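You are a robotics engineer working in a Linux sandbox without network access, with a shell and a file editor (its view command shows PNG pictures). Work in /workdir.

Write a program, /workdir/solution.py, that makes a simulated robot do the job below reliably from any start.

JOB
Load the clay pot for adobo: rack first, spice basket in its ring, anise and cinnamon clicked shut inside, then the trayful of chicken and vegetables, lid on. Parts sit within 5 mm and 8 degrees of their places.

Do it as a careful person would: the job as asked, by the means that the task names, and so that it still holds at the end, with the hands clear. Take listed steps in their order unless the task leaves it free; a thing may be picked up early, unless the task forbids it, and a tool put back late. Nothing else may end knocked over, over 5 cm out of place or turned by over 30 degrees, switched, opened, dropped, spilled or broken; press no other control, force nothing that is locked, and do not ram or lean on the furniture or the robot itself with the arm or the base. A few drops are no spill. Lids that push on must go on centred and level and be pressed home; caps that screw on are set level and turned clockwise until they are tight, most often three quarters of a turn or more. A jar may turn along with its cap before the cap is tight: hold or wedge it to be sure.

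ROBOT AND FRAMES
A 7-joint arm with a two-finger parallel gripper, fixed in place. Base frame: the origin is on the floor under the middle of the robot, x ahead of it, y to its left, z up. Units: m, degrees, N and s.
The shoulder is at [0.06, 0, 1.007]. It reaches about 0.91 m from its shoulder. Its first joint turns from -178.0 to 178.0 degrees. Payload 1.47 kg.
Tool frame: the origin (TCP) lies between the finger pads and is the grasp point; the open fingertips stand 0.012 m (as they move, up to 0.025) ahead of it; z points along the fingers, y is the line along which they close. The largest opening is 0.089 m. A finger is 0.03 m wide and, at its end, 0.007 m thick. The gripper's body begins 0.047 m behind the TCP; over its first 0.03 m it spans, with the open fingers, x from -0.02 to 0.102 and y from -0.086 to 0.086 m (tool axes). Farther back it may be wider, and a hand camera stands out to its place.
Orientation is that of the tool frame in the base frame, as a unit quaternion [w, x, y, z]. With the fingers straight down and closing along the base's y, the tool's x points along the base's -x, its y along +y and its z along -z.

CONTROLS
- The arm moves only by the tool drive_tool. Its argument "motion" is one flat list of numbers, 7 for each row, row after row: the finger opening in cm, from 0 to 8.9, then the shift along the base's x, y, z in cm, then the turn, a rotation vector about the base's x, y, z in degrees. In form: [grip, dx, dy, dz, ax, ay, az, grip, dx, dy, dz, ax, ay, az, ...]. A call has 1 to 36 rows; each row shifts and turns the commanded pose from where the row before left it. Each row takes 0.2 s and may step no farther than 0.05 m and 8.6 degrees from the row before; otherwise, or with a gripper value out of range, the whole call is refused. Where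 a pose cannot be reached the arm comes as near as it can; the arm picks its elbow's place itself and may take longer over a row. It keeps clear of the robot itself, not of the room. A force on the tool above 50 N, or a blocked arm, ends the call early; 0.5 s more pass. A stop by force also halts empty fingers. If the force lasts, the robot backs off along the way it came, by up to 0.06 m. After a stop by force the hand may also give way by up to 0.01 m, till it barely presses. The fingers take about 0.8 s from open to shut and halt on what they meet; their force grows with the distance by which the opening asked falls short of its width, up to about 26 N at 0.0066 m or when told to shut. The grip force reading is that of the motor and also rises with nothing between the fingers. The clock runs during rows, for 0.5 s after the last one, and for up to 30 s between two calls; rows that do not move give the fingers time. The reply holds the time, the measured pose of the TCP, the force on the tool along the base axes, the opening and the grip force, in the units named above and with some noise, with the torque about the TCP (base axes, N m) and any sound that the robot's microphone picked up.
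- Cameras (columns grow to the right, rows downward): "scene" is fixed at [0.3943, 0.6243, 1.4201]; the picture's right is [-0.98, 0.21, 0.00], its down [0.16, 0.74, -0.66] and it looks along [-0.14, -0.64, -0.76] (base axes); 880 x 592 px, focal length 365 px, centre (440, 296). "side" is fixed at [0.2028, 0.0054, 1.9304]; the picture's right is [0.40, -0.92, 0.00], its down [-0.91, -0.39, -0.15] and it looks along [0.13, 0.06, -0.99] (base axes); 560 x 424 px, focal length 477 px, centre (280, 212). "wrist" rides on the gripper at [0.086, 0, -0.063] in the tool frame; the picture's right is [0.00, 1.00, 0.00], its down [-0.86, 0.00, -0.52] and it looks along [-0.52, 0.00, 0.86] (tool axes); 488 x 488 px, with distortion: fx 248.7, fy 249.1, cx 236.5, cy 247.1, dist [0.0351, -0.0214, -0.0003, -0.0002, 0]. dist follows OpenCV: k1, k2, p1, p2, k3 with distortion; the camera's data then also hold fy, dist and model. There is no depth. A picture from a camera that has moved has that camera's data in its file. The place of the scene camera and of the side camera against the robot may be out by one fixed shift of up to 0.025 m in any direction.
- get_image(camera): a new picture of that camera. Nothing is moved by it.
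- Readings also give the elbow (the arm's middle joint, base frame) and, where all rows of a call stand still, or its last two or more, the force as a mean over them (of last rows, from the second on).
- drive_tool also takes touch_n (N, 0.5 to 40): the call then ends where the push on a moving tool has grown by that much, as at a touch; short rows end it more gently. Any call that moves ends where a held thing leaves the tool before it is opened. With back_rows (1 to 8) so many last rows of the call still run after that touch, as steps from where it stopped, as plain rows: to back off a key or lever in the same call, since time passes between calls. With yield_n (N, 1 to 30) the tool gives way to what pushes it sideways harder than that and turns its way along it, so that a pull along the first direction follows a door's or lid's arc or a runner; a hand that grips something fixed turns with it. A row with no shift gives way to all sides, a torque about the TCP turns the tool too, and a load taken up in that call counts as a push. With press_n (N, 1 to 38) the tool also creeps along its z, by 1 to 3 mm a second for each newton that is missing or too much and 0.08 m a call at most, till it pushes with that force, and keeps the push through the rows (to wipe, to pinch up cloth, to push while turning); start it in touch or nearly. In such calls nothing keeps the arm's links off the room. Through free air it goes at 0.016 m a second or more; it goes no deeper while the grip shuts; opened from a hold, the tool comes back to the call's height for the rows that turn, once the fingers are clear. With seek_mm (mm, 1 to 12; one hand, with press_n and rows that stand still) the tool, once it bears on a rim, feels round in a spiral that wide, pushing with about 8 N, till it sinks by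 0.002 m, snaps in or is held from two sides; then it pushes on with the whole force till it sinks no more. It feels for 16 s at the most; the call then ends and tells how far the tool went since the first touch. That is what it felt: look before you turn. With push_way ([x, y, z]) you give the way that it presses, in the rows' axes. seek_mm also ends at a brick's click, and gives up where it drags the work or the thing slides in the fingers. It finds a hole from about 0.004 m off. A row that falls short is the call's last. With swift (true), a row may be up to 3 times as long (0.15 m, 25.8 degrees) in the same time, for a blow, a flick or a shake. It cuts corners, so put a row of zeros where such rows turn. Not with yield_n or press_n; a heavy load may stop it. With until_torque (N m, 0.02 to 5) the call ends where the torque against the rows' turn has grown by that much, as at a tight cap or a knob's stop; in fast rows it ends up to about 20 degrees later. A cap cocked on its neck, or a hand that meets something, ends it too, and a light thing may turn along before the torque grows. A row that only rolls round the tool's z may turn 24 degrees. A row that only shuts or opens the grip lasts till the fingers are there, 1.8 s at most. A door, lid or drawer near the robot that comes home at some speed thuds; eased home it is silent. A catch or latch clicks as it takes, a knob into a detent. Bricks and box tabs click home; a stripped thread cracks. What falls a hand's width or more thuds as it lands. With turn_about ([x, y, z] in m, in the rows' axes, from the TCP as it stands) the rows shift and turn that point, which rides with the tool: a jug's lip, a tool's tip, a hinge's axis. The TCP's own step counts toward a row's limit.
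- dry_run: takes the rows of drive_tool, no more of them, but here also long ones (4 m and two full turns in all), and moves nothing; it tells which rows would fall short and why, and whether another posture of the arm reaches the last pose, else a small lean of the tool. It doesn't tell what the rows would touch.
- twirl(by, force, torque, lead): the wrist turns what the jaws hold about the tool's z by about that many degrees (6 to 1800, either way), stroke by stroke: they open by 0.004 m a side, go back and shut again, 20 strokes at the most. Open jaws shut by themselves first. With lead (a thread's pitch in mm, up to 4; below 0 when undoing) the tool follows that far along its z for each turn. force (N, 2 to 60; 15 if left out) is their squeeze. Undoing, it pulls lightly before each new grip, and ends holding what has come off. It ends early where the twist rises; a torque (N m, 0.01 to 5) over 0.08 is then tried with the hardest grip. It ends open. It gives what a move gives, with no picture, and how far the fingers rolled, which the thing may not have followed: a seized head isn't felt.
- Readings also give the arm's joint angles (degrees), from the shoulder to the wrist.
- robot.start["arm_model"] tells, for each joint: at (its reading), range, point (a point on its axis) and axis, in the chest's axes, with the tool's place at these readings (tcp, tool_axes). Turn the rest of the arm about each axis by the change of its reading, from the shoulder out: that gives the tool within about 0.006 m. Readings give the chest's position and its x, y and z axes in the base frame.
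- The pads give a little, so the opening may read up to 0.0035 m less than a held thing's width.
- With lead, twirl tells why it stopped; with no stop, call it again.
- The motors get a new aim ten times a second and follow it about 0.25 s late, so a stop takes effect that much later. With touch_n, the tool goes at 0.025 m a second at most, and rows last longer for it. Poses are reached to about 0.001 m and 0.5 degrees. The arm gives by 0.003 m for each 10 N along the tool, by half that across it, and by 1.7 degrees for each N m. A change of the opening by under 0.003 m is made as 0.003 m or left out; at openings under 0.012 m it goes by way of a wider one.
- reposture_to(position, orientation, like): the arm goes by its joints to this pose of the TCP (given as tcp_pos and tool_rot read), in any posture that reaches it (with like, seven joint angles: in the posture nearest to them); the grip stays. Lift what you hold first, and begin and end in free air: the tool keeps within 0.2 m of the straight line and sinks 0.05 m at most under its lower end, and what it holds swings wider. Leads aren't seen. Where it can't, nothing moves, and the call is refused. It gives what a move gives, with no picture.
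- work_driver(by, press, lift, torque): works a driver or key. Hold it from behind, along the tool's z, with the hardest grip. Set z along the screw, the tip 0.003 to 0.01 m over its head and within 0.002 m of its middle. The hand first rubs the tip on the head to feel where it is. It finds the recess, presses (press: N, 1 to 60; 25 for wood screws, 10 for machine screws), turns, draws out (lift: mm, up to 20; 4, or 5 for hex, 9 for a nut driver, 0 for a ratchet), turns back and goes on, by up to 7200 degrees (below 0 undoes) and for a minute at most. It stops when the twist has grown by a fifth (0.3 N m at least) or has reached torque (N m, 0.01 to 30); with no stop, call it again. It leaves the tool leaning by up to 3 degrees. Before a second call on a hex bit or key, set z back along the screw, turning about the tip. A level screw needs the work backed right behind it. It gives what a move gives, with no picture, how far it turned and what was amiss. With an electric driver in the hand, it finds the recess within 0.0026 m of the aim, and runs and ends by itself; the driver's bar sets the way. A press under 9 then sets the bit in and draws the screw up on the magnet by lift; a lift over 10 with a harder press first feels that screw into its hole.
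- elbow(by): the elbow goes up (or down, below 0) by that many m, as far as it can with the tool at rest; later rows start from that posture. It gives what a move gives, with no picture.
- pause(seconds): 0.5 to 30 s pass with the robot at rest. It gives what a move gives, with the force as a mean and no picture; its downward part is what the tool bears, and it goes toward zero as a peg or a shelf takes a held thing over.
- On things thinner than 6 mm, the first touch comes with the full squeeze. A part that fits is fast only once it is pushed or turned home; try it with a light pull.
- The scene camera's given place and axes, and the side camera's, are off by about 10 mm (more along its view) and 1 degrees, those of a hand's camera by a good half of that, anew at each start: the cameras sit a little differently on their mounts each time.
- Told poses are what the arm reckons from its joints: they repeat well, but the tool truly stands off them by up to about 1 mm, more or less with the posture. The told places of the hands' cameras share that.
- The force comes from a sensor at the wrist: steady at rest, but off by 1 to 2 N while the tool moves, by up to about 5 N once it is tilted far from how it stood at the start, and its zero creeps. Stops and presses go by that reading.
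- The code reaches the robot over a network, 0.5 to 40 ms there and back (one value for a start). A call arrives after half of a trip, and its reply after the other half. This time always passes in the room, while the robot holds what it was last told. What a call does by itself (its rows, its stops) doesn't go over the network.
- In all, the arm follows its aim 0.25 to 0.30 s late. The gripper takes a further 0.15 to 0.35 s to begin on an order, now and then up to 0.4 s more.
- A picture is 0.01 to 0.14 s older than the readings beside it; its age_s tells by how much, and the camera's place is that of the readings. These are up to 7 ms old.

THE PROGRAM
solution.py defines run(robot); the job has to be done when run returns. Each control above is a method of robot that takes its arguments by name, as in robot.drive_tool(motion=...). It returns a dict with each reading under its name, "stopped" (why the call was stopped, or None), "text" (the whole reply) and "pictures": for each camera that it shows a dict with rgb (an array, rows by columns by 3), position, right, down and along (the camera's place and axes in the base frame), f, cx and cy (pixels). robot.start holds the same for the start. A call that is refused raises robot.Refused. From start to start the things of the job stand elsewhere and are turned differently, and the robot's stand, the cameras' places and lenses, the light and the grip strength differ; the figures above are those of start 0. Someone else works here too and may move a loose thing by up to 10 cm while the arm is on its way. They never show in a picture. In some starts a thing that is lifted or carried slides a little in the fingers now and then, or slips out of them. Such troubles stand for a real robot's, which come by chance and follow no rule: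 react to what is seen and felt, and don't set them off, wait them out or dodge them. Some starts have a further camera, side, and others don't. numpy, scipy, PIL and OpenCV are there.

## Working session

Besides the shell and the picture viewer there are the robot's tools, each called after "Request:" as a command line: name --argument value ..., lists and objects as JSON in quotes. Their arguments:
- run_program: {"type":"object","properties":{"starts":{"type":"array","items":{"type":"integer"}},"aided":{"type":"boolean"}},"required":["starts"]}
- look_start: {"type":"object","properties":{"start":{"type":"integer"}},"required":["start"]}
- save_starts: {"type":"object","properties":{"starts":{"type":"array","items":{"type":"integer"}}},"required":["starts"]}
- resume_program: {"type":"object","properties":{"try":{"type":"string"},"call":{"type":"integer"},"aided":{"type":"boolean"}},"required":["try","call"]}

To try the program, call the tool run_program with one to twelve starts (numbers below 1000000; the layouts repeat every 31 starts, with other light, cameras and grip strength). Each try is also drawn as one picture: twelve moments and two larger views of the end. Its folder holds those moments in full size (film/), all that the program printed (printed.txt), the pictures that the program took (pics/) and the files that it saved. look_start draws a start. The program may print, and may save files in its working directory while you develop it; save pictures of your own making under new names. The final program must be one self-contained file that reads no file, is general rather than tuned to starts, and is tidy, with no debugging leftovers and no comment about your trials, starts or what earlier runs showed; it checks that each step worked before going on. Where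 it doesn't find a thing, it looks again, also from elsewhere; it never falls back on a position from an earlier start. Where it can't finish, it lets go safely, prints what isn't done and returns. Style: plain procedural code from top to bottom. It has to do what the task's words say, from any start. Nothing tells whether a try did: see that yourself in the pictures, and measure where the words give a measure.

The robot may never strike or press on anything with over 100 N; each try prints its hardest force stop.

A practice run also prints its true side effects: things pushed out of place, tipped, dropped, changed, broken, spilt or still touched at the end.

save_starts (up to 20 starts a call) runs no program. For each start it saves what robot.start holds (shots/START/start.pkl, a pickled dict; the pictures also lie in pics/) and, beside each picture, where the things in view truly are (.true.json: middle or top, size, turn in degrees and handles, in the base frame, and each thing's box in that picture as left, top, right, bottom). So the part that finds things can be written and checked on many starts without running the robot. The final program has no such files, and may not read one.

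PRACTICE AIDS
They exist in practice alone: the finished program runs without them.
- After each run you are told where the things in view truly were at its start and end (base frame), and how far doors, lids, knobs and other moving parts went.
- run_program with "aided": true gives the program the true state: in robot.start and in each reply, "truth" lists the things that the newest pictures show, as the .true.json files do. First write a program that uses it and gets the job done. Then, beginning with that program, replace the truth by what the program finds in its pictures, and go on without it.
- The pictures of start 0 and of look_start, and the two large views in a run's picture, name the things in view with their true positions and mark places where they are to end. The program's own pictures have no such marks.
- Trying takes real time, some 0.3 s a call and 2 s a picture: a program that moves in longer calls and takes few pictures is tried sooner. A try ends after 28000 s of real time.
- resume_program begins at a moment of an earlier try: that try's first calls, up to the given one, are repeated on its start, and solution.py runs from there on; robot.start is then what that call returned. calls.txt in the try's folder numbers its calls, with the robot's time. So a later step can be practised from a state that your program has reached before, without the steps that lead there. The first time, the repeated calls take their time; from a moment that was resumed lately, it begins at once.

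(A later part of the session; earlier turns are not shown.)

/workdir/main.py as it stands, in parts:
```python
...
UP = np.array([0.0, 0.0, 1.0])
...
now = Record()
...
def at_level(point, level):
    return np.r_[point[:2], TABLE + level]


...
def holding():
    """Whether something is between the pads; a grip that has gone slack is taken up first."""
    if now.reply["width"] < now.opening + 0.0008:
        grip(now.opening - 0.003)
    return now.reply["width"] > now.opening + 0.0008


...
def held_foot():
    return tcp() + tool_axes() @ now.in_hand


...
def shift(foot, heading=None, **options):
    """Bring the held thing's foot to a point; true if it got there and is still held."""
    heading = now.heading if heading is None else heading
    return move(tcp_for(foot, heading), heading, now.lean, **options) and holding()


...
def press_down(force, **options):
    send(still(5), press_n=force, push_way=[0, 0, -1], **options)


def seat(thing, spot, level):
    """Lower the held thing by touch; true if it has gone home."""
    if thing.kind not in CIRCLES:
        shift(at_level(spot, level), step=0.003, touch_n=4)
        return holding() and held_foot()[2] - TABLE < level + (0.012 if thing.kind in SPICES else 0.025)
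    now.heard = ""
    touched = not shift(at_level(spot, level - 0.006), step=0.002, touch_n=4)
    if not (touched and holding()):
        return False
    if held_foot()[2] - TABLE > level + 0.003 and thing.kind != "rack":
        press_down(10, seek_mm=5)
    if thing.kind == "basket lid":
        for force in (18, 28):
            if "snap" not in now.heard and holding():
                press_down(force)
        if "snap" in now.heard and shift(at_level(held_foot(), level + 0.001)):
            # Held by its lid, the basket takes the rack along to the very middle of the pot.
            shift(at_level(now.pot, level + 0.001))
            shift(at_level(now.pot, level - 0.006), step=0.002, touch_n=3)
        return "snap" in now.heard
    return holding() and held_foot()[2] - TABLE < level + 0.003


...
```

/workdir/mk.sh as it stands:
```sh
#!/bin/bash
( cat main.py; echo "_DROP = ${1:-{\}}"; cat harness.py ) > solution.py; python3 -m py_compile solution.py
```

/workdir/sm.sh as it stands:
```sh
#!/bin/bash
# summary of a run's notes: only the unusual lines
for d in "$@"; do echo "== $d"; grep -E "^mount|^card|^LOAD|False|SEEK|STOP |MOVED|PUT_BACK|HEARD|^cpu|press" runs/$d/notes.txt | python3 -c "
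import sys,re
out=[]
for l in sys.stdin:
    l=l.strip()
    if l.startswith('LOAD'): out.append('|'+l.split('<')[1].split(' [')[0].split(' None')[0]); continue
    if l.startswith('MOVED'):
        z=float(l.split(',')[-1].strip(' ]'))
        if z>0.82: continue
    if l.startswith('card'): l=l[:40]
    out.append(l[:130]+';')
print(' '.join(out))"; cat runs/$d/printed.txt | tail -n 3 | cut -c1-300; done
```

Request:
run_program --starts '[23,24,25,26,27,28,29,30]' --aided true

```text
start 23: the program ran to its end; ended at 618 s after 382 calls; force stops 0; side effects: none; picture: runs/016_start23/film.png
truly, at the start (base frame, m): clay pot middle [0.458, 0.059, 0.781], turned -89.0 degrees; braising rack middle [0.694, -0.314, 0.753], turned 88.0 degrees; spice basket middle [0.7, 0.339, 0.763], turned 89.0 degrees; clay pot lid middle [0.437, -0.261, 0.767], turned -83.0 degrees; large star anise middle [0.664, 0.503, 0.748], turned -81.0 degrees; thick cinnamon quill middle [0.738, 0.5, 0.749], turned 88.0 degrees; plump drumstick middle [0.422, 0.305, 0.762], turned -37.0 degrees; plump drumstick middle [0.427, 0.378, 0.762], turned -30.0 degrees; large shiitake cap middle [0.388, 0.444, 0.755], turned -90.0 degrees; large shiitake cap middle [0.41, 0.51, 0.755], turned -20.0 degrees; small garlic head middle [0.461, 0.444, 0.763], turned -90.0 degrees; ginger chunk middle [0.527, 0.344, 0.753], turned -61.0 degrees; red onion half middle [0.51, 0.499, 0.756], turned -60.0 degrees; spice basket lid middle [0.701, 0.429, 0.755], turned 89.0 degrees; leaflet middle [0.697, 0.065, 0.873], turned -90.0 degrees
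truly, at the end (base frame, m): clay pot middle [0.458, 0.059, 0.781], turned -89.0 degrees; braising rack middle [0.458, 0.058, 0.761], turned 92.0 degrees; spice basket middle [0.458, 0.058, 0.774], turned 89.0 degrees; clay pot lid middle [0.459, 0.059, 0.839], turned -80.0 degrees; large star anise middle [0.46, 0.057, 0.763], turned -77.0 degrees; thick cinnamon quill middle [0.462, 0.06, 0.773], turned -91.0 degrees; plump drumstick middle [0.517, 0.065, 0.773], turned 69.0 degrees; plump drumstick middle [0.399, 0.07, 0.773], turned -135.0 degrees; large shiitake cap middle [0.507, 0.003, 0.766], turned -43.0 degrees; large shiitake cap middle [0.418, -0.001, 0.766], turned -5.0 degrees; small garlic head middle [0.459, -0.008, 0.774], turned -79.0 degrees; ginger chunk middle [0.479, 0.129, 0.764], turned 13.0 degrees; red onion half middle [0.435, 0.122, 0.767], turned -37.0 degrees; spice basket lid middle [0.458, 0.058, 0.798], turned 94.0 degrees; leaflet middle [0.697, 0.065, 0.873], turned -90.0 degrees; yellow tray middle [0.449, 0.404, 0.747], turned -90.0 degrees

start 24: the program ran to its end; ended at 594 s after 368 calls; force stops 0; side effects: none; picture: runs/016_start24/film.png
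truly, at the start (base frame, m): clay pot middle [0.417, 0.225, 0.781], turned -46.0 degrees; braising rack middle [0.849, 0.103, 0.753], turned 137.0 degrees; spice basket middle [0.384, 0.59, 0.763], turned 136.0 degrees; clay pot lid middle [0.624, -0.041, 0.767], turned 145.0 degrees; large star anise middle [0.24, 0.676, 0.748], turned -34.0 degrees; thick cinnamon quill middle [0.293, 0.728, 0.749], turned 135.0 degrees; plump drumstick middle [0.222, 0.36, 0.762], turned 7.0 degrees; plump drumstick middle [0.175, 0.416, 0.762], turned 14.0 degrees; large shiitake cap middle [0.101, 0.436, 0.755], turned -46.0 degrees; large shiitake cap middle [0.071, 0.498, 0.755], turned 24.0 degrees; small garlic head middle [0.154, 0.487, 0.763], turned -46.0 degrees; ginger chunk middle [0.271, 0.461, 0.753], turned -17.0 degrees; red onion half middle [0.151, 0.56, 0.756], turned -16.0 degrees; spice basket lid middle [0.319, 0.652, 0.755], turned 136.0 degrees; leaflet middle [0.588, 0.397, 0.873], turned -45.0 degrees; yellow tray middle [0.173, 0.45, 0.747], turned -46.0 degrees
truly, at the end (base frame, m): clay pot middle [0.417, 0.225, 0.781], turned -46.0 degrees; braising rack middle [0.416, 0.225, 0.761], turned 126.0 degrees; spice basket middle [0.416, 0.226, 0.774], turned 136.0 degrees; clay pot lid middle [0.417, 0.226, 0.839], turned 141.0 degrees; large star anise middle [0.414, 0.228, 0.763], turned -30.0 degrees; thick cinnamon quill middle [0.414, 0.229, 0.775], turned -87.0 degrees; plump drumstick middle [0.454, 0.27, 0.773], turned 113.0 degrees; plump drumstick middle [0.369, 0.189, 0.773], turned -88.0 degrees; large shiitake cap middle [0.49, 0.221, 0.766], turned 5.0 degrees; large shiitake cap middle [0.431, 0.157, 0.766], turned 47.0 degrees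; small garlic head middle [0.469, 0.172, 0.774], turned -27.0 degrees; ginger chunk middle [0.387, 0.287, 0.764], turned -135.0 degrees; red onion half middle [0.353, 0.254, 0.767], turned -156.0 degrees; spice basket lid middle [0.416, 0.226, 0.798], turned 139.0 degrees; leaflet middle [0.588, 0.397, 0.873], turned -45.0 degrees; yellow tray middle [0.173, 0.45, 0.747], turned -46.0 degrees

start 25: the program ran to its end; ended at 596 s after 368 calls; force stops 0; side effects: none; picture: runs/016_start25/film.png
truly, at the start (base frame, m): clay pot middle [0.389, 0.269, 0.781], turned -45.0 degrees; braising rack middle [0.842, 0.135, 0.753], turned 132.0 degrees; spice basket middle [0.331, 0.617, 0.763], turned 127.0 degrees; clay pot lid middle [0.609, 0.019, 0.767], turned 134.0 degrees; large star anise middle [0.202, 0.723, 0.748], turned -43.0 degrees; thick cinnamon quill middle [0.262, 0.766, 0.749], turned 126.0 degrees; plump drumstick middle [0.195, 0.415, 0.762], turned 8.0 degrees; plump drumstick middle [0.148, 0.47, 0.762], turned 15.0 degrees; large shiitake cap middle [0.073, 0.49, 0.755], turned -46.0 degrees; large shiitake cap middle [0.044, 0.552, 0.755], turned 24.0 degrees; small garlic head middle [0.126, 0.541, 0.763], turned -46.0 degrees; ginger chunk middle [0.243, 0.516, 0.753], turned -17.0 degrees; red onion half middle [0.123, 0.614, 0.756], turned -16.0 degrees; spice basket lid middle [0.276, 0.688, 0.755], turned 127.0 degrees
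truly, at the end (base frame, m): clay pot middle [0.389, 0.269, 0.781], turned -45.0 degrees; braising rack middle [0.389, 0.267, 0.761], turned 121.0 degrees; spice basket middle [0.389, 0.266, 0.774], turned 131.0 degrees; clay pot lid middle [0.39, 0.268, 0.839], turned 131.0 degrees; large star anise middle [0.39, 0.266, 0.763], turned -37.0 degrees; thick cinnamon quill middle [0.387, 0.266, 0.773], turned -7.0 degrees; plump drumstick middle [0.426, 0.315, 0.774], turned -165.0 degrees; plump drumstick middle [0.338, 0.236, 0.773], turned -87.0 degrees; large shiitake cap middle [0.404, 0.199, 0.766], turned 7.0 degrees; large shiitake cap middle [0.457, 0.262, 0.766], turned 49.0 degrees; small garlic head middle [0.444, 0.223, 0.774], turned -14.0 degrees; ginger chunk middle [0.358, 0.331, 0.764], turned -130.0 degrees; red onion half middle [0.33, 0.294, 0.767], turned 38.0 degrees; spice basket lid middle [0.389, 0.266, 0.798], turned 125.0 degrees; leaflet middle [0.553, 0.433, 0.873], turned -45.0 degrees; yellow tray middle [0.145, 0.504, 0.747], turned -46.0 degrees

start 26: the program ran to its end; ended at 603 s after 369 calls; force stops 0; side effects: none; picture: runs/016_start26/film.png
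truly, at the start (base frame, m): clay pot middle [0.402, 0.054, 0.781], turned -92.0 degrees; braising rack middle [0.646, -0.365, 0.753], turned 92.0 degrees; spice basket middle [0.632, 0.339, 0.763], turned 92.0 degrees; clay pot lid middle [0.4, -0.36, 0.767], turned -3.0 degrees; large star anise middle [0.588, 0.5, 0.748], turned -78.0 degrees; thick cinnamon quill middle [0.662, 0.501, 0.749], turned 91.0 degrees; plump drumstick middle [0.386, 0.344, 0.762], turned -32.0 degrees; plump drumstick middle [0.385, 0.417, 0.762], turned -25.0 degrees; large shiitake cap middle [0.34, 0.48, 0.755], turned -85.0 degrees; large shiitake cap middle [0.356, 0.547, 0.755], turned -15.0 degrees; small garlic head middle [0.413, 0.486, 0.763], turned -85.0 degrees; ginger chunk middle [0.487, 0.392, 0.753], turned -56.0 degrees; red onion half middle [0.457, 0.545, 0.756], turned -55.0 degrees; spice basket lid middle [0.629, 0.429, 0.755], turned 92.0 degrees; yellow tray middle [0.404, 0.445, 0.747], turned -85.0 degrees
truly, at the end (base frame, m): clay pot middle [0.402, 0.054, 0.781], turned -92.0 degrees; braising rack middle [0.4, 0.053, 0.761], turned 93.0 degrees; spice basket middle [0.399, 0.052, 0.774], turned 90.0 degrees; clay pot lid middle [0.404, 0.054, 0.839], turned -7.0 degrees; large star anise middle [0.398, 0.054, 0.763], turned -77.0 degrees; thick cinnamon quill middle [0.398, 0.052, 0.773], turned 50.0 degrees; plump drumstick middle [0.34, 0.062, 0.773], turned -124.0 degrees; plump drumstick middle [0.462, 0.057, 0.773], turned 64.0 degrees; small garlic head middle [0.405, -0.013, 0.774], turned -80.0 degrees; ginger chunk middle [0.426, 0.121, 0.764], turned -160.0 degrees; red onion half middle [0.377, 0.119, 0.767], turned -19.0 degrees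; spice basket lid middle [0.399, 0.052, 0.798], turned 93.0 degrees; leaflet middle [0.647, 0.065, 0.873], turned -90.0 degrees; yellow tray middle [0.404, 0.445, 0.747], turned -85.0 degrees

start 27: the program ran to its end; ended at 600 s after 369 calls; force stops 0; side effects: none; picture: runs/016_start27/film.png
truly, at the start (base frame, m): clay pot middle [0.415, 0.065, 0.781], turned -90.0 degrees; braising rack middle [0.643, -0.348, 0.753], turned 92.0 degrees; spice basket middle [0.633, 0.369, 0.763], turned 91.0 degrees; clay pot lid middle [0.395, -0.263, 0.767], turned 89.0 degrees; large star anise middle [0.592, 0.531, 0.748], turned -79.0 degrees; thick cinnamon quill middle [0.666, 0.531, 0.749], turned 90.0 degrees; plump drumstick middle [0.375, 0.334, 0.762], turned -32.0 degrees; plump drumstick middle [0.374, 0.407, 0.762], turned -25.0 degrees; large shiitake cap middle [0.329, 0.469, 0.755], turned -85.0 degrees; large shiitake cap middle [0.345, 0.536, 0.755], turned -15.0 degrees; small garlic head middle [0.402, 0.475, 0.763], turned -85.0 degrees; ginger chunk middle [0.476, 0.382, 0.753], turned -56.0 degrees; red onion half middle [0.445, 0.534, 0.756], turned -55.0 degrees; spice basket lid middle [0.632, 0.459, 0.755], turned 91.0 degrees; yellow tray middle [0.393, 0.434, 0.747], turned -85.0 degrees
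truly, at the end (base frame, m): clay pot middle [0.415, 0.065, 0.781], turned -90.0 degrees; braising rack middle [0.415, 0.066, 0.761], turned 95.0 degrees; spice basket middle [0.414, 0.065, 0.774], turned 88.0 degrees; clay pot lid middle [0.414, 0.067, 0.839], turned 85.0 degrees; large star anise middle [0.417, 0.066, 0.763], turned -63.0 degrees; thick cinnamon quill middle [0.416, 0.067, 0.773], turned 21.0 degrees; plump drumstick middle [0.358, 0.077, 0.773], turned -128.0 degrees; plump drumstick middle [0.473, 0.074, 0.773], turned 65.0 degrees; large shiitake cap middle [0.461, 0.012, 0.766], turned -25.0 degrees; large shiitake cap middle [0.374, 0.007, 0.766], turned -6.0 degrees; small garlic head middle [0.415, -0.002, 0.774], turned -80.0 degrees; ginger chunk middle [0.433, 0.134, 0.764], turned 1.0 degrees; red onion half middle [0.389, 0.129, 0.767], turned -39.0 degrees; spice basket lid middle [0.414, 0.065, 0.798], turned 91.0 degrees; leaflet middle [0.647, 0.065, 0.873], turned -90.0 degrees; yellow tray middle [0.393, 0.435, 0.747], turned -85.0 degrees

start 28: the program ran to its end; ended at 581 s after 367 calls; force stops 0; side effects: none; picture: runs/016_start28/film.png
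truly, at the start (base frame, m): clay pot middle [0.354, 0.304, 0.781], turned -45.0 degrees; braising rack middle [0.804, 0.175, 0.753], turned 135.0 degrees; spice basket middle [0.293, 0.663, 0.763], turned 130.0 degrees; clay pot lid middle [0.606, 0.032, 0.767], turned -42.0 degrees; large star anise middle [0.159, 0.763, 0.748], turned -40.0 degrees; thick cinnamon quill middle [0.217, 0.809, 0.749], turned 128.0 degrees; plump drumstick middle [0.176, 0.441, 0.762], turned 8.0 degrees; plump drumstick middle [0.128, 0.496, 0.762], turned 15.0 degrees; large shiitake cap middle [0.053, 0.515, 0.755], turned -45.0 degrees; large shiitake cap middle [0.023, 0.577, 0.755], turned 25.0 degrees; small garlic head middle [0.106, 0.567, 0.763], turned -45.0 degrees; ginger chunk middle [0.223, 0.543, 0.753], turned -16.0 degrees; red onion half middle [0.101, 0.64, 0.756], turned -15.0 degrees; spice basket lid middle [0.235, 0.732, 0.755], turned 130.0 degrees; yellow tray middle [0.125, 0.53, 0.747], turned -45.0 degrees; white tray middle [0.244, 0.721, 0.747], turned -50.0 degrees
truly, at the end (base frame, m): clay pot middle [0.354, 0.304, 0.781], turned -45.0 degrees; braising rack middle [0.353, 0.304, 0.761], turned 138.0 degrees; spice basket middle [0.354, 0.303, 0.774], turned 125.0 degrees; clay pot lid middle [0.354, 0.305, 0.839], turned -39.0 degrees; large star anise middle [0.352, 0.303, 0.763], turned -23.0 degrees; plump drumstick middle [0.389, 0.351, 0.773], turned 114.0 degrees; plump drumstick middle [0.302, 0.27, 0.773], turned -88.0 degrees; large shiitake cap middle [0.425, 0.301, 0.766], turned 3.0 degrees; large shiitake cap middle [0.368, 0.234, 0.766], turned 49.0 degrees; small garlic head middle [0.408, 0.257, 0.774], turned -28.0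 degrees; ginger chunk middle [0.317, 0.367, 0.764], turned 47.0 degrees; red onion half middle [0.29, 0.332, 0.767], turned 14.0 degrees; spice basket lid middle [0.354, 0.303, 0.798], turned 128.0 degrees; leaflet middle [0.517, 0.468, 0.873], turned -45.0 degrees; yellow tray middle [0.125, 0.53, 0.747], turned -45.0 degrees

start 29: the program ran to its end; ended at 606 s after 368 calls; force stops 0; side effects: none; picture: runs/016_start29/film.png
truly, at the start (base frame, m): clay pot middle [0.407, 0.028, 0.781], turned -92.0 degrees; braising rack middle [0.642, -0.395, 0.753], turned 90.0 degrees; spice basket middle [0.621, 0.306, 0.763], turned 83.0 degrees; clay pot lid middle [0.41, -0.312, 0.767], turned 89.0 degrees; large star anise middle [0.604, 0.473, 0.748], turned -87.0 degrees; thick cinnamon quill middle [0.677, 0.462, 0.749], turned 81.0 degrees; plump drumstick middle [0.359, 0.276, 0.762], turned -39.0 degrees; plump drumstick middle [0.367, 0.348, 0.762], turned -32.0 degrees; large shiitake cap middle [0.33, 0.416, 0.755], turned -92.0 degrees; large shiitake cap middle [0.354, 0.48, 0.755], turned -22.0 degrees; small garlic head middle [0.403, 0.413, 0.763], turned -92.0 degrees; ginger chunk middle [0.465, 0.31, 0.753], turned -63.0 degrees; red onion half middle [0.454, 0.466, 0.756], turned -62.0 degrees; spice basket lid middle [0.632, 0.396, 0.755], turned 83.0 degrees; leaflet middle [0.647, 0.015, 0.873], turned -90.0 degrees
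truly, at the end (base frame, m): clay pot middle [0.407, 0.028, 0.781], turned -92.0 degrees; braising rack middle [0.407, 0.029, 0.761], turned 89.0 degrees; spice basket middle [0.406, 0.029, 0.774], turned 74.0 degrees; clay pot lid middle [0.409, 0.03, 0.839], turned 85.0 degrees; large star anise middle [0.406, 0.029, 0.763], turned -75.0 degrees; thick cinnamon quill middle [0.406, 0.028, 0.773], turned 53.0 degrees; plump drumstick middle [0.465, 0.036, 0.773], turned 70.0 degrees; plump drumstick middle [0.348, 0.041, 0.773], turned -131.0 degrees; large shiitake cap middle [0.454, -0.024, 0.766], turned -35.0 degrees; large shiitake cap middle [0.37, -0.027, 0.766], turned 1.0 degrees; small garlic head middle [0.412, -0.039, 0.774], turned -83.0 degrees; ginger chunk middle [0.427, 0.097, 0.764], turned 8.0 degrees; red onion half middle [0.382, 0.093, 0.767], turned -37.0 degrees; spice basket lid middle [0.406, 0.029, 0.798], turned 82.0 degrees; leaflet middle [0.647, 0.015, 0.873], turned -90.0 degrees; yellow tray middle [0.39, 0.373, 0.747], turned -92.0 degrees

start 30: the program ran to its end; ended at 631 s after 400 calls; force stops 0; side effects: none; picture: runs/016_start30/film.png
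truly, at the start (base frame, m): clay pot middle [0.46, 0.269, 0.781], turned -45.0 degrees; braising rack middle [0.91, 0.139, 0.753], turned 135.0 degrees; spice basket middle [0.388, 0.623, 0.763], turned 138.0 degrees; clay pot lid middle [0.673, 0.042, 0.767], turned 136.0 degrees; large star anise middle [0.242, 0.705, 0.748], turned -32.0 degrees; thick cinnamon quill middle [0.294, 0.758, 0.749], turned 136.0 degrees; plump drumstick middle [0.25, 0.413, 0.762], turned 11.0 degrees; plump drumstick middle [0.2, 0.465, 0.762], turned 18.0 degrees; large shiitake cap middle [0.124, 0.48, 0.755], turned -42.0 degrees; large shiitake cap middle [0.09, 0.54, 0.755], turned 28.0 degrees; small garlic head middle [0.173, 0.535, 0.763], turned -42.0 degrees; ginger chunk middle [0.292, 0.517, 0.753], turned -13.0 degrees; red onion half middle [0.165, 0.607, 0.756], turned -12.0 degrees; spice basket lid middle [0.322, 0.683, 0.755], turned 138.0 degrees; leaflet middle [0.617, 0.443, 0.873], turned -45.0 degrees; yellow tray middle [0.195, 0.499, 0.747], turned -42.0 degrees
truly, at the end (base frame, m): clay pot middle [0.46, 0.269, 0.781], turned -45.0 degrees; braising rack middle [0.46, 0.27, 0.761], turned 119.0 degrees; spice basket middle [0.46, 0.269, 0.774], turned 140.0 degrees; clay pot lid middle [0.459, 0.27, 0.839], turned 136.0 degrees; large star anise middle [0.46, 0.269, 0.763], turned -33.0 degrees; thick cinnamon quill middle [0.46, 0.268, 0.773], turned -29.0 degrees; plump drumstick middle [0.409, 0.235, 0.773], turned -83.0 degrees; plump drumstick middle [0.498, 0.315, 0.773], turned 109.0 degrees; large shiitake cap middle [0.477, 0.2, 0.766], turned 13.0 degrees; large shiitake cap middle [0.53, 0.262, 0.766], turned 51.0 degrees; small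 garlic head middle [0.513, 0.22, 0.774], turned -22.0 degrees; ginger chunk middle [0.426, 0.334, 0.764], turned -115.0 degrees; red onion half middle [0.397, 0.296, 0.767], turned 18.0 degrees; spice basket lid middle [0.46, 0.269, 0.798], turned 143.0 degrees; leaflet middle [0.617, 0.443, 0.873], turned -45.0 degrees; yellow tray middle [0.195, 0.499, 0.747], turned -42.0 degrees
```

```bash
cd /workdir && ./sm.sh 016_start{23,24,25,26,27,28,29,30}
```

```text
== 016_start23
mount [  3.5  -2.6 -13.5   0.    0.3   0. ] True err [ 0.5 -0.4] dz 0 tilt 0; card True [0.5976 0.0638] 0.5 [171.51035; |rack |basket MOVED spice basket [0.7, 0.339, 0.763] [0.729, 0.35, 0.763]; => approach False; |anise |cinnamon |basket lid HEARD snap; press (18,) {} t: 293.6 foot 0.0422 []; |drumstick |drumstick |shiitake |shiitake |onion |ginger |garlic |pot lid cpu 49;
== 016_start24
mount [  3.4   3.5 -10.5  -0.3  -0.3  -0.5] True err [-0.3  0.4] dz 0 tilt 0; card True [0.5202 0.325 ] 45.5 [181.3620; |rack |basket |anise |cinnamon |basket lid HEARD snap; press (18,) {} t: 264.3 foot 0.0432 []; |drumstick |drumstick |shiitake |shiitake |onion |ginger |garlic |pot lid cpu 46;
== 016_start25
mount [-3.4 -2.4  4.2 -1.5  0.7  0.4] True err [ 0.6 -0.8] dz 0 tilt 0; card True [0.4799 0.3573] 45.5 [157.2913; |rack |basket |anise |cinnamon |basket lid HEARD snap; press (18,) {} t: 268.5 foot 0.0438 []; |drumstick |drumstick |shiitake |shiitake STOP stopped in row 6: the held thing left the tool; the commanded pose is now the measured one; |onion |ginger |garlic |pot lid cpu 45;
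== 016_start26
mount [ 5.4 -7.6 -3.3 -0.4 -0.3 -0.3] True err [-0.4 -0.2] dz 0 tilt 0; card True [0.5446 0.0658] 0.0 [180.5411 ; |rack |basket |anise |cinnamon |basket lid HEARD snap; press (18,) {} t: 268.1 foot 0.0454 []; |drumstick |drumstick |shiitake |shiitake |onion |ginger |garlic |pot lid cpu 45;
== 016_start27
mount [-1.   2.7 -4.8 -0.4 -0.   0.2] True err [0.7 0.3] dz 0 tilt 0; card True [0.548  0.0644] 0.5 [135.31306; |rack |basket |anise |cinnamon |basket lid HEARD snap; press (18,) {} t: 270.5 foot 0.0440 []; |drumstick |drumstick |shiitake |shiitake |onion |ginger |garlic |pot lid cpu 45;
== 016_start28
mount [-4.3  2.9  7.4 -0.3  0.3  0.1] True err [-0.9  0.7] dz 0 tilt 0; card True [0.4495 0.3959] 46.0 [186.2521; |rack |basket |anise |cinnamon |basket lid HEARD snap; press (18,) {} t: 263.3 foot 0.0433 []; |drumstick |drumstick |shiitake |shiitake |onion |ginger |garlic |pot lid cpu 45;
== 016_start29
mount [  1.7  -3.2 -11.6   0.6  -0.3   0.4] True err [-0.3  1.2] dz 0 tilt 0; card True [0.5492 0.0152] 0.0 [194.4802 ; |rack |basket |anise |cinnamon |basket lid HEARD snap; press (18,) {} t: 270.9 foot 0.0434 []; |drumstick |drumstick |shiitake |shiitake |onion |ginger |garlic |pot lid cpu 46;
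== 016_start30
mount [-2.8 -0.8  2.8 -0.1  0.5 -0.8] True err [-0.3 -0.5] dz 0 tilt 0; card True [0.551  0.3687] 46.0 [188.7618; |rack SEEK <rack None> [0.4597 0.2685]; |basket |anise |cinnamon |basket lid HEARD snap; press (18,) {} t: 307.0 foot 0.0455 []; |drumstick |drumstick |shiitake |shiitake |onion |ginger |garlic |pot lid cpu 48;
```

View /workdir/runs/016_start26/film.png

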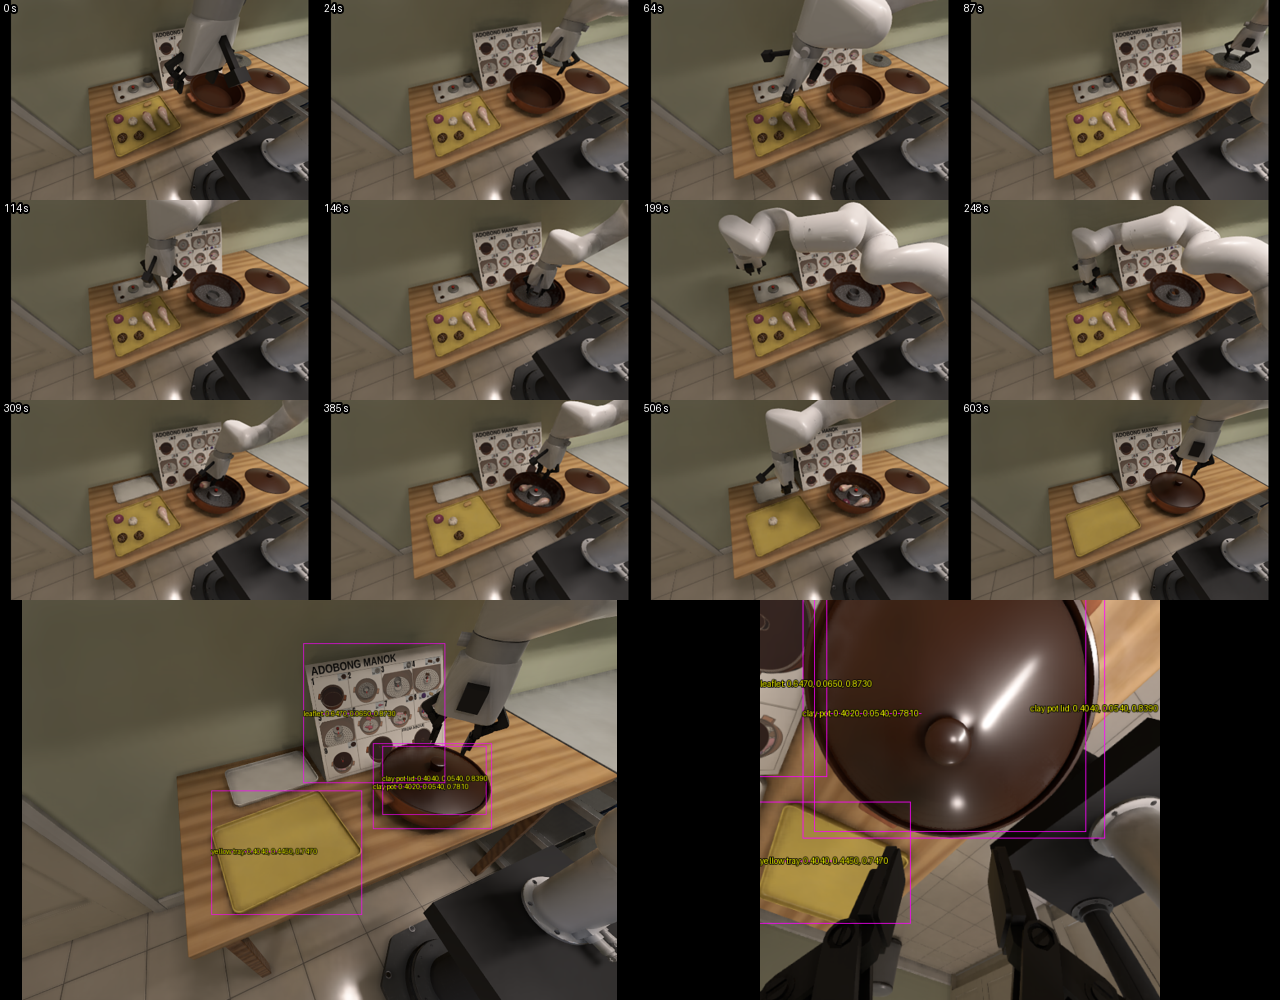

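```bash
cd /workdir && for s in 25 26; do echo == $s; awk '/^LOAD <basket lid/,/^LOAD <drum/' runs/016_start$s/notes.txt | awk '/PUT_IN/,0' | cut -c1-210; done; grep -n -B14 -A12 "left the tool" runs/016_start25/notes.txt | cut -c1-200
```

```text
== 25
 PUT_IN <basket lid [0.276  0.6877]>
  => plan_release <basket lid [0.276  0.6877]> (89.21,0.047)
  move [0.277  0.6872 0.8818] 92.52 3  off [0.2 0.4 0.1] F [0.3, 0.3, -0.2] w 0.0175 [ 72  62   2  37  -1  78 -20] 250.4 
  move [0.1413 0.5493 0.8819] 92.52 3  off [-0.3 -0.4  0.5] F [0.5, 0.2, 0.2] w 0.0175 [ 79  19   3 108   0  50 -11] 252.8 
  move [0.3879 0.2671 0.8818] 89.21 3  off [-0.1  0.  -0.3] F [0.2, 0.3, 0.0] w 0.0175 [ 53  -3 -14 136   2  45 -52] 256.3 
  move [0.3879 0.2671 0.8818] 89.21 3  off [0.1 0.  0.8] F [0.4, 0.3, -0.1] w 0.0175 [ 53  -4 -14 136   2  45 -52] 257.5 
  MOVED spice basket lid [0.276, 0.688, 0.755] [0.388, 0.268, 0.855]
  view32 HELD off [ 0. -0.  0.] tilt 0
  find view32 0.12 <pot [0.3897 0.2672] s0.80> err [ 0.7 -1.8] dz 0 tilt 0
  spot [0.3895 0.2672] err [ 1.5 -0.8] dz -8 tilt 0
  in_hand True [-1.1 -0.4 38.8] err [-0.3 -0. ] dz -0 tilt 0
  move [0.3898 0.2663 0.8826] 89.21 3  off [0.3 0.1 0. ] F [0.2, 0.2, -0.1] w 0.0175 [ 52  -4 -14 136   2  45 -53] 259.8 
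  move [0.3898 0.2663 0.8388] 89.21 3 {'touch_n': 5} off [-0.3 -0.6 -0.2] F [0.3, 0.2, 0.0] w 0.0175 [ 52   2 -14 139   4  38 -55] 262.5 
  view33 HELD off [-0. -0.  0.] tilt 0
  spot [0.3894 0.2676] err [ 1.4 -0.4] dz -8 tilt 0
  in_hand True [-1.1 -0.2 38.8] err [0.3 0.5] dz -0 tilt 0
  move [0.3896 0.2667 0.8386] 89.21 3  off [0.5 0.1 0.2] F [0.2, 0.2, -0.1] w 0.0175 [ 52   2 -14 138   4  38 -55] 264.5 
  SEAT <basket lid [0.276  0.6877]> [0.3894 0.2676] 0.047
   move [0.3896 0.2667 0.8198] 89.21 3 {'step': 0.002, 'touch_n': 4} off [0.  0.4 6. ] F [0.0, 0.0, 0.9] w 0.0175 [ 52   4 -14 139   6  35 -56] 266.9 STOPPED
   HEARD snap
   press (18,) {} t: 268.5 foot 0.0438 []
   move [0.3898 0.2685 0.8268] 89.21 3  off [-0.3 -0.5 -4.2] F [-0.2, -1.0, 6.2] w 0.0175 [ 52   4 -13 139   5  35 -55] 269.6 
   move [0.3899 0.2662 0.8268] 89.21 3  off [-0.5 -0.5 -3.2] F [0.5, 0.5, -0.6] w 0.0175 [ 52   4 -14 139   5  35 -55] 270.7 
   move [0.3899 0.2662 0.8198] 89.21 3 {'step': 0.002, 'touch_n': 3} off [-0.3 -0.5  2.8] F [0.4, 0.4, 0.3] w 0.0175 [ 52   4 -13 139   6  35 -56] 271.8 STOPPED
  => seat True foot 0.0438
  move [0.3896 0.2657 0.89  ]  off [-0.4  0.3 -0.1] F [0.4, 0.2, -0.1] w 0.0327 [ 51  -4 -13 136   2  47 -52] 275.4 
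 => put_in True
 IS_IN_PLACE <basket lid [0.3894 0.2665]>
  move [0.3887 0.2165 0.91  ]  off [0.1 0.1 0. ] F [0.3, 0.5, 0.3] w 0.0327 [ 48 -12 -15 140  -1  50 -56] 276.8 
  find view34 0.12 <pot [0.3896 0.2676] s0.85> err [ 0.6 -1.4] dz 0 tilt 0
  spot [0.3897 0.2668] err [ 0.7 -0.2] dz -8 tilt 0
  find view34 0.012 <basket lid [0.3895 0.2653] s0.86> err [ 0.5 -0.7] dz 0 tilt 0
 => is_in_place True
LOAD <drumstick [0.1969 0.4126] 39>
== 26
 PUT_IN <basket lid [0.6283 0.4289]>
  => plan_release <basket lid [0.6283 0.4289]> (39.05,0.047)
  move [0.629  0.429  0.8796] 37.08 0  off [-0.5 -0.   0.4] F [-0.1, 0.2, -0.2] w 0.0176 [37 65  0 31  0 84  0] 249.9 
  move [0.445  0.4289 0.88  ] 37.08 0  off [-0.2  0.6 -0.2] F [0.0, 0.2, 0.0] w 0.0176 [46 25  3 98 -1 56 12] 252.2 
  move [0.4017 0.0547 0.8796] 39.05 0  off [ 0.3 -0.1 -0.1] F [-0.2, 0.3, 0.0] w 0.0176 [ 26 -17 -17 149  -7  48 -24] 255.8 
  move [0.4017 0.0547 0.8796] 39.05 0  off [ 0.2 -0.1 -0.2] F [-0.2, 0.3, -0.2] w 0.0176 [ 27 -18 -18 150  -7  47 -25] 256.9 
  MOVED spice basket lid [0.629, 0.429, 0.755] [0.402, 0.054, 0.855]
  view32 HELD off [0. 0. 0.] tilt 1
  find view32 0.12 <pot [0.4011 0.0537] s0.80> err [-0.9 -0.3] dz 0 tilt 0
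  spot [0.401 0.054] err [-1. -0.] dz -8 tilt 0
  in_hand True [-1.  -0.3 36.6] err [-0.9  0.2] dz -0 tilt 1
  move [0.402  0.0544 0.8794] 39.05 0  off [ 0.  -0.   1.2] F [-0.1, 0.2, -0.1] w 0.0176 [ 27 -17 -18 149  -7  48 -25] 259.3 
  move [0.402  0.0544 0.8366] 39.05 0 {'touch_n': 5} off [-0.2  0.1 -0.5] F [-0.2, 0.1, 0.2] w 0.0176 [ 27 -11 -18 152  -6  38 -26] 262.0 
  view33 HELD off [ 1.  1. -0.] tilt 0
  spot [0.4011 0.0541] err [-0.9  0.1] dz -8 tilt 0
  in_hand True [-0.9 -0.7 36.6] err [-1.3  0.5] dz 0 tilt 0
  move [0.4023 0.0541 0.8361] 39.05 0  off [ 0.5  0.2 -0.1] F [-0.1, 0.2, -0.1] w 0.0176 [ 27 -11 -18 152  -6  38 -26] 264.1 
  SEAT <basket lid [0.6283 0.4289]> [0.4011 0.0541] 0.047
   move [0.4023 0.0541 0.8176] 39.05 0 {'step': 0.002, 'touch_n': 4} off [0.  0.4 6.2] F [0.1, 0.1, 1.0] w 0.0176 [ 27  -9 -18 153  -5  36 -26] 266.5 STOPPED
   HEARD snap
   press (18,) {} t: 268.1 foot 0.0454 []
   move [0.404  0.0546 0.8246] 39.05 0  off [-0.   0.1 -2.6] F [-3.2, -0.2, 13.6] w 0.0176 [ 27  -8 -18 153  -4  35 -27] 269.2 
   move [0.4023 0.0537 0.8246] 39.05 0  off [-0.   0.1 -2.5] F [1.1, 0.8, 5.8] w 0.0176 [ 27  -9 -18 153  -5  35 -26] 270.3 
   move [0.4023 0.0537 0.8176] 39.05 0 {'step': 0.002, 'touch_n': 3} off [-1.1 -0.4  4.5] F [1.0, 0.9, 0.6] w 0.0176 [ 27  -9 -18 153  -5  35 -26] 271.3 STOPPED
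  => seat True foot 0.0455
  move [0.4001 0.0535 0.89  ]  off [ 0.1 -0.5 -0.2] F [0.0, 0.2, 0.1] w 0.0341 [ 26 -19 -16 149  -7  50 -24] 275.2 
 => put_in True
 IS_IN_PLACE <basket lid [0.4002 0.0534]>
  move [0.3613 0.0219 0.91  ]  off [-0.1  0.2  0.1] F [0.3, 0.3, 0.0] w 0.0341 [ 22 -31 -17 154 -10  56 -26] 276.5 
  find view34 0.12 <pot [0.4015 0.0537] s0.86> err [-0.5 -0.3] dz 0 tilt 0
  spot [0.4005 0.0534] err [0.5 0.4] dz -8 tilt 0
  find view34 0.012 <basket lid [0.3987 0.0523] s0.87> err [-0.3  0.3] dz 0 tilt 0
 => is_in_place True
LOAD <drumstick [0.3839 0.417 ] 9>
356-  spot [0.4596 0.262 ] err [70.6 -7. ] dz 0 tilt 0
357-  find view49 0.03 <shiitake [0.4582 0.2611] s0.48> err [ 1.2 -0.9] dz 0 tilt 0
358- => is_in_place True
359-LOAD <shiitake [0.0756 0.4876]>
360- APPROACH <shiitake [0.0756 0.4876]> ()
361-  => plan_grasp <shiitake [0.0756 0.4876]> () ([0.0756 0.4876 0.7696],78.17,0)
362-  move [0.4829 0.2141 0.92  ]  off [-0.1  0.3  0.1] F [0.2, 0.4, 0.3] w 0.0492 [  48    4  -22  120    2   56 -108] 398.9 
363-  move [0.0756 0.4876 0.92  ] 78.17 0  off [ 0.3 -0.2  0.8] F [0.1, 0.2, 0.0] w 0.0492 [ 88   6   1 118   0  56  10] 403.1 
364-  move [0.0756 0.4876 0.8696] 78.17 0  off [-0.6  0.4  0. ] F [0.1, 0.4, -0.1] w 0.0601 [ 87  10   1 121   0  48  10] 406.5 
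365-  find view50 0.015 <shiitake [0.0741 0.4896] s0.60> err [ 1.1 -0.4] dz 0 tilt 0
366-  move [0.0741 0.4896 0.8096] {'step': 0.03} off [ 0.1 -0.4 -0.5] F [0.1, 0.3, 0.0] w 0.0601 [ 89  17  -1 123   1  40   9] 408.1 
367-  find view51 0.015 <shiitake [0.0736 0.4887] s0.50> err [ 0.6 -1.3] dz 0 tilt 0
368-  move [0.0736 0.4887 0.7696] {'step': 0.004, 'touch_n': 4} off [-0.2 -0.3  0. ] F [0.2, 0.2, 0.0] w 0.0601 [ 89  22   0 124   0  34  10] 411.1 
369- => approach True
370: STOP stopped in row 6: the held thing left the tool; the commanded pose is now the measured one
371- => close_on <shiitake [0.0736 0.4887]> True
372- PUT_IN <shiitake [0.0736 0.4887]>
373-  => plan_release <shiitake [0.0736 0.4887]> (130,0.02)
374-  move [0.0733 0.4885 0.8684] 78.17 0  off [0.4 0.  0.5] F [0.3, 0.3, -0.4] w 0.0376 [ 88  11   1 121   0  48  10] 421.0 
375-  move [0.0737 0.4885 0.8689] 78.17 0  off [-0.1 -0.1 -0.2] F [0.4, 0.5, -0.2] w 0.0376 [ 88  11   1 121   0  48  10] 422.2 
376-  move [0.4031 0.1978 0.8684] 130 0  off [ 0.4 -0.3  0.3] F [0.1, 0.4, -0.2] w 0.0376 [ 63  -6 -33 140  -5  45 -96] 426.1 
377-  move [0.4031 0.1978 0.8684] 130 0  off [ 0.4 -0.3  0.3] F [0.2, 0.5, -0.2] w 0.0376 [ 63  -6 -33 140  -5  45 -96] 427.2 
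378-  view52 HELD off [ 1. -1. -0.] tilt 1
379-  find view52 0.12 <pot [0.3907 0.2677] s0.56> err [ 1.7 -1.3] dz 0 tilt 0
380-  spot [0.4048 0.1981] err [ 15.8 -70.9] dz 0 tilt 0
381-  move [0.405  0.1979 0.8687] 130 0  off [-0.9  0.4 -0.5] F [0.2, 0.2, 0.0] w 0.0376 [ 63  -6 -33 141  -5  45 -96] 428.6 
382-  move [0.405  0.1979 0.8054] 130 0 {'touch_n': 5} off [ 0.1 -0.2 -0.1] F [0.4, 0.0, 0.1] w 0.0376 [  63    4  -33  144    4   33 -103] 432.1 
```

```bash
cd /workdir && python3 - <<'E'
s=open('main.py').read()
old='''        if "snap" in now.heard and shift(at_level(held_foot(), level + 0.001)):
            # Held by its lid, the basket takes the rack along to the very middle of the pot.
            shift(at_level(now.pot, level + 0.001))
            shift(at_level(now.pot, level - 0.006), step=0.002, touch_n=3)
'''
new='''        if "snap" in now.heard and shift(held_foot() + 0.0003 * (force + 9) * UP):
            # Held by its lid, the basket takes the rack along to the very middle of the pot.
            shift(np.r_[now.pot, held_foot()[2]])
            shift(at_level(now.pot, level - 0.006), step=0.002, touch_n=3)
'''
assert old in s
s=s.replace(old,new)
old='''        for force in (18, 28):
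            if "snap" not in now.heard and holding():
                press_down(force)
'''
new='''        force = 8
        while force < 28 and "snap" not in now.heard and holding():
            force += 10
            press_down(force)
'''
assert old in s
s=s.replace(old,new)
open('main.py','w').write(s)
E
./mk.sh '{"rack":0.25,"basket":0.25,"anise":0.25,"cinnamon":0.25,"basket lid":0.25,"drumstick":0.2,"shiitake":0.2,"onion":0.25,"ginger":0.25,"garlic":0.25}'
```

```text
(no output)
```

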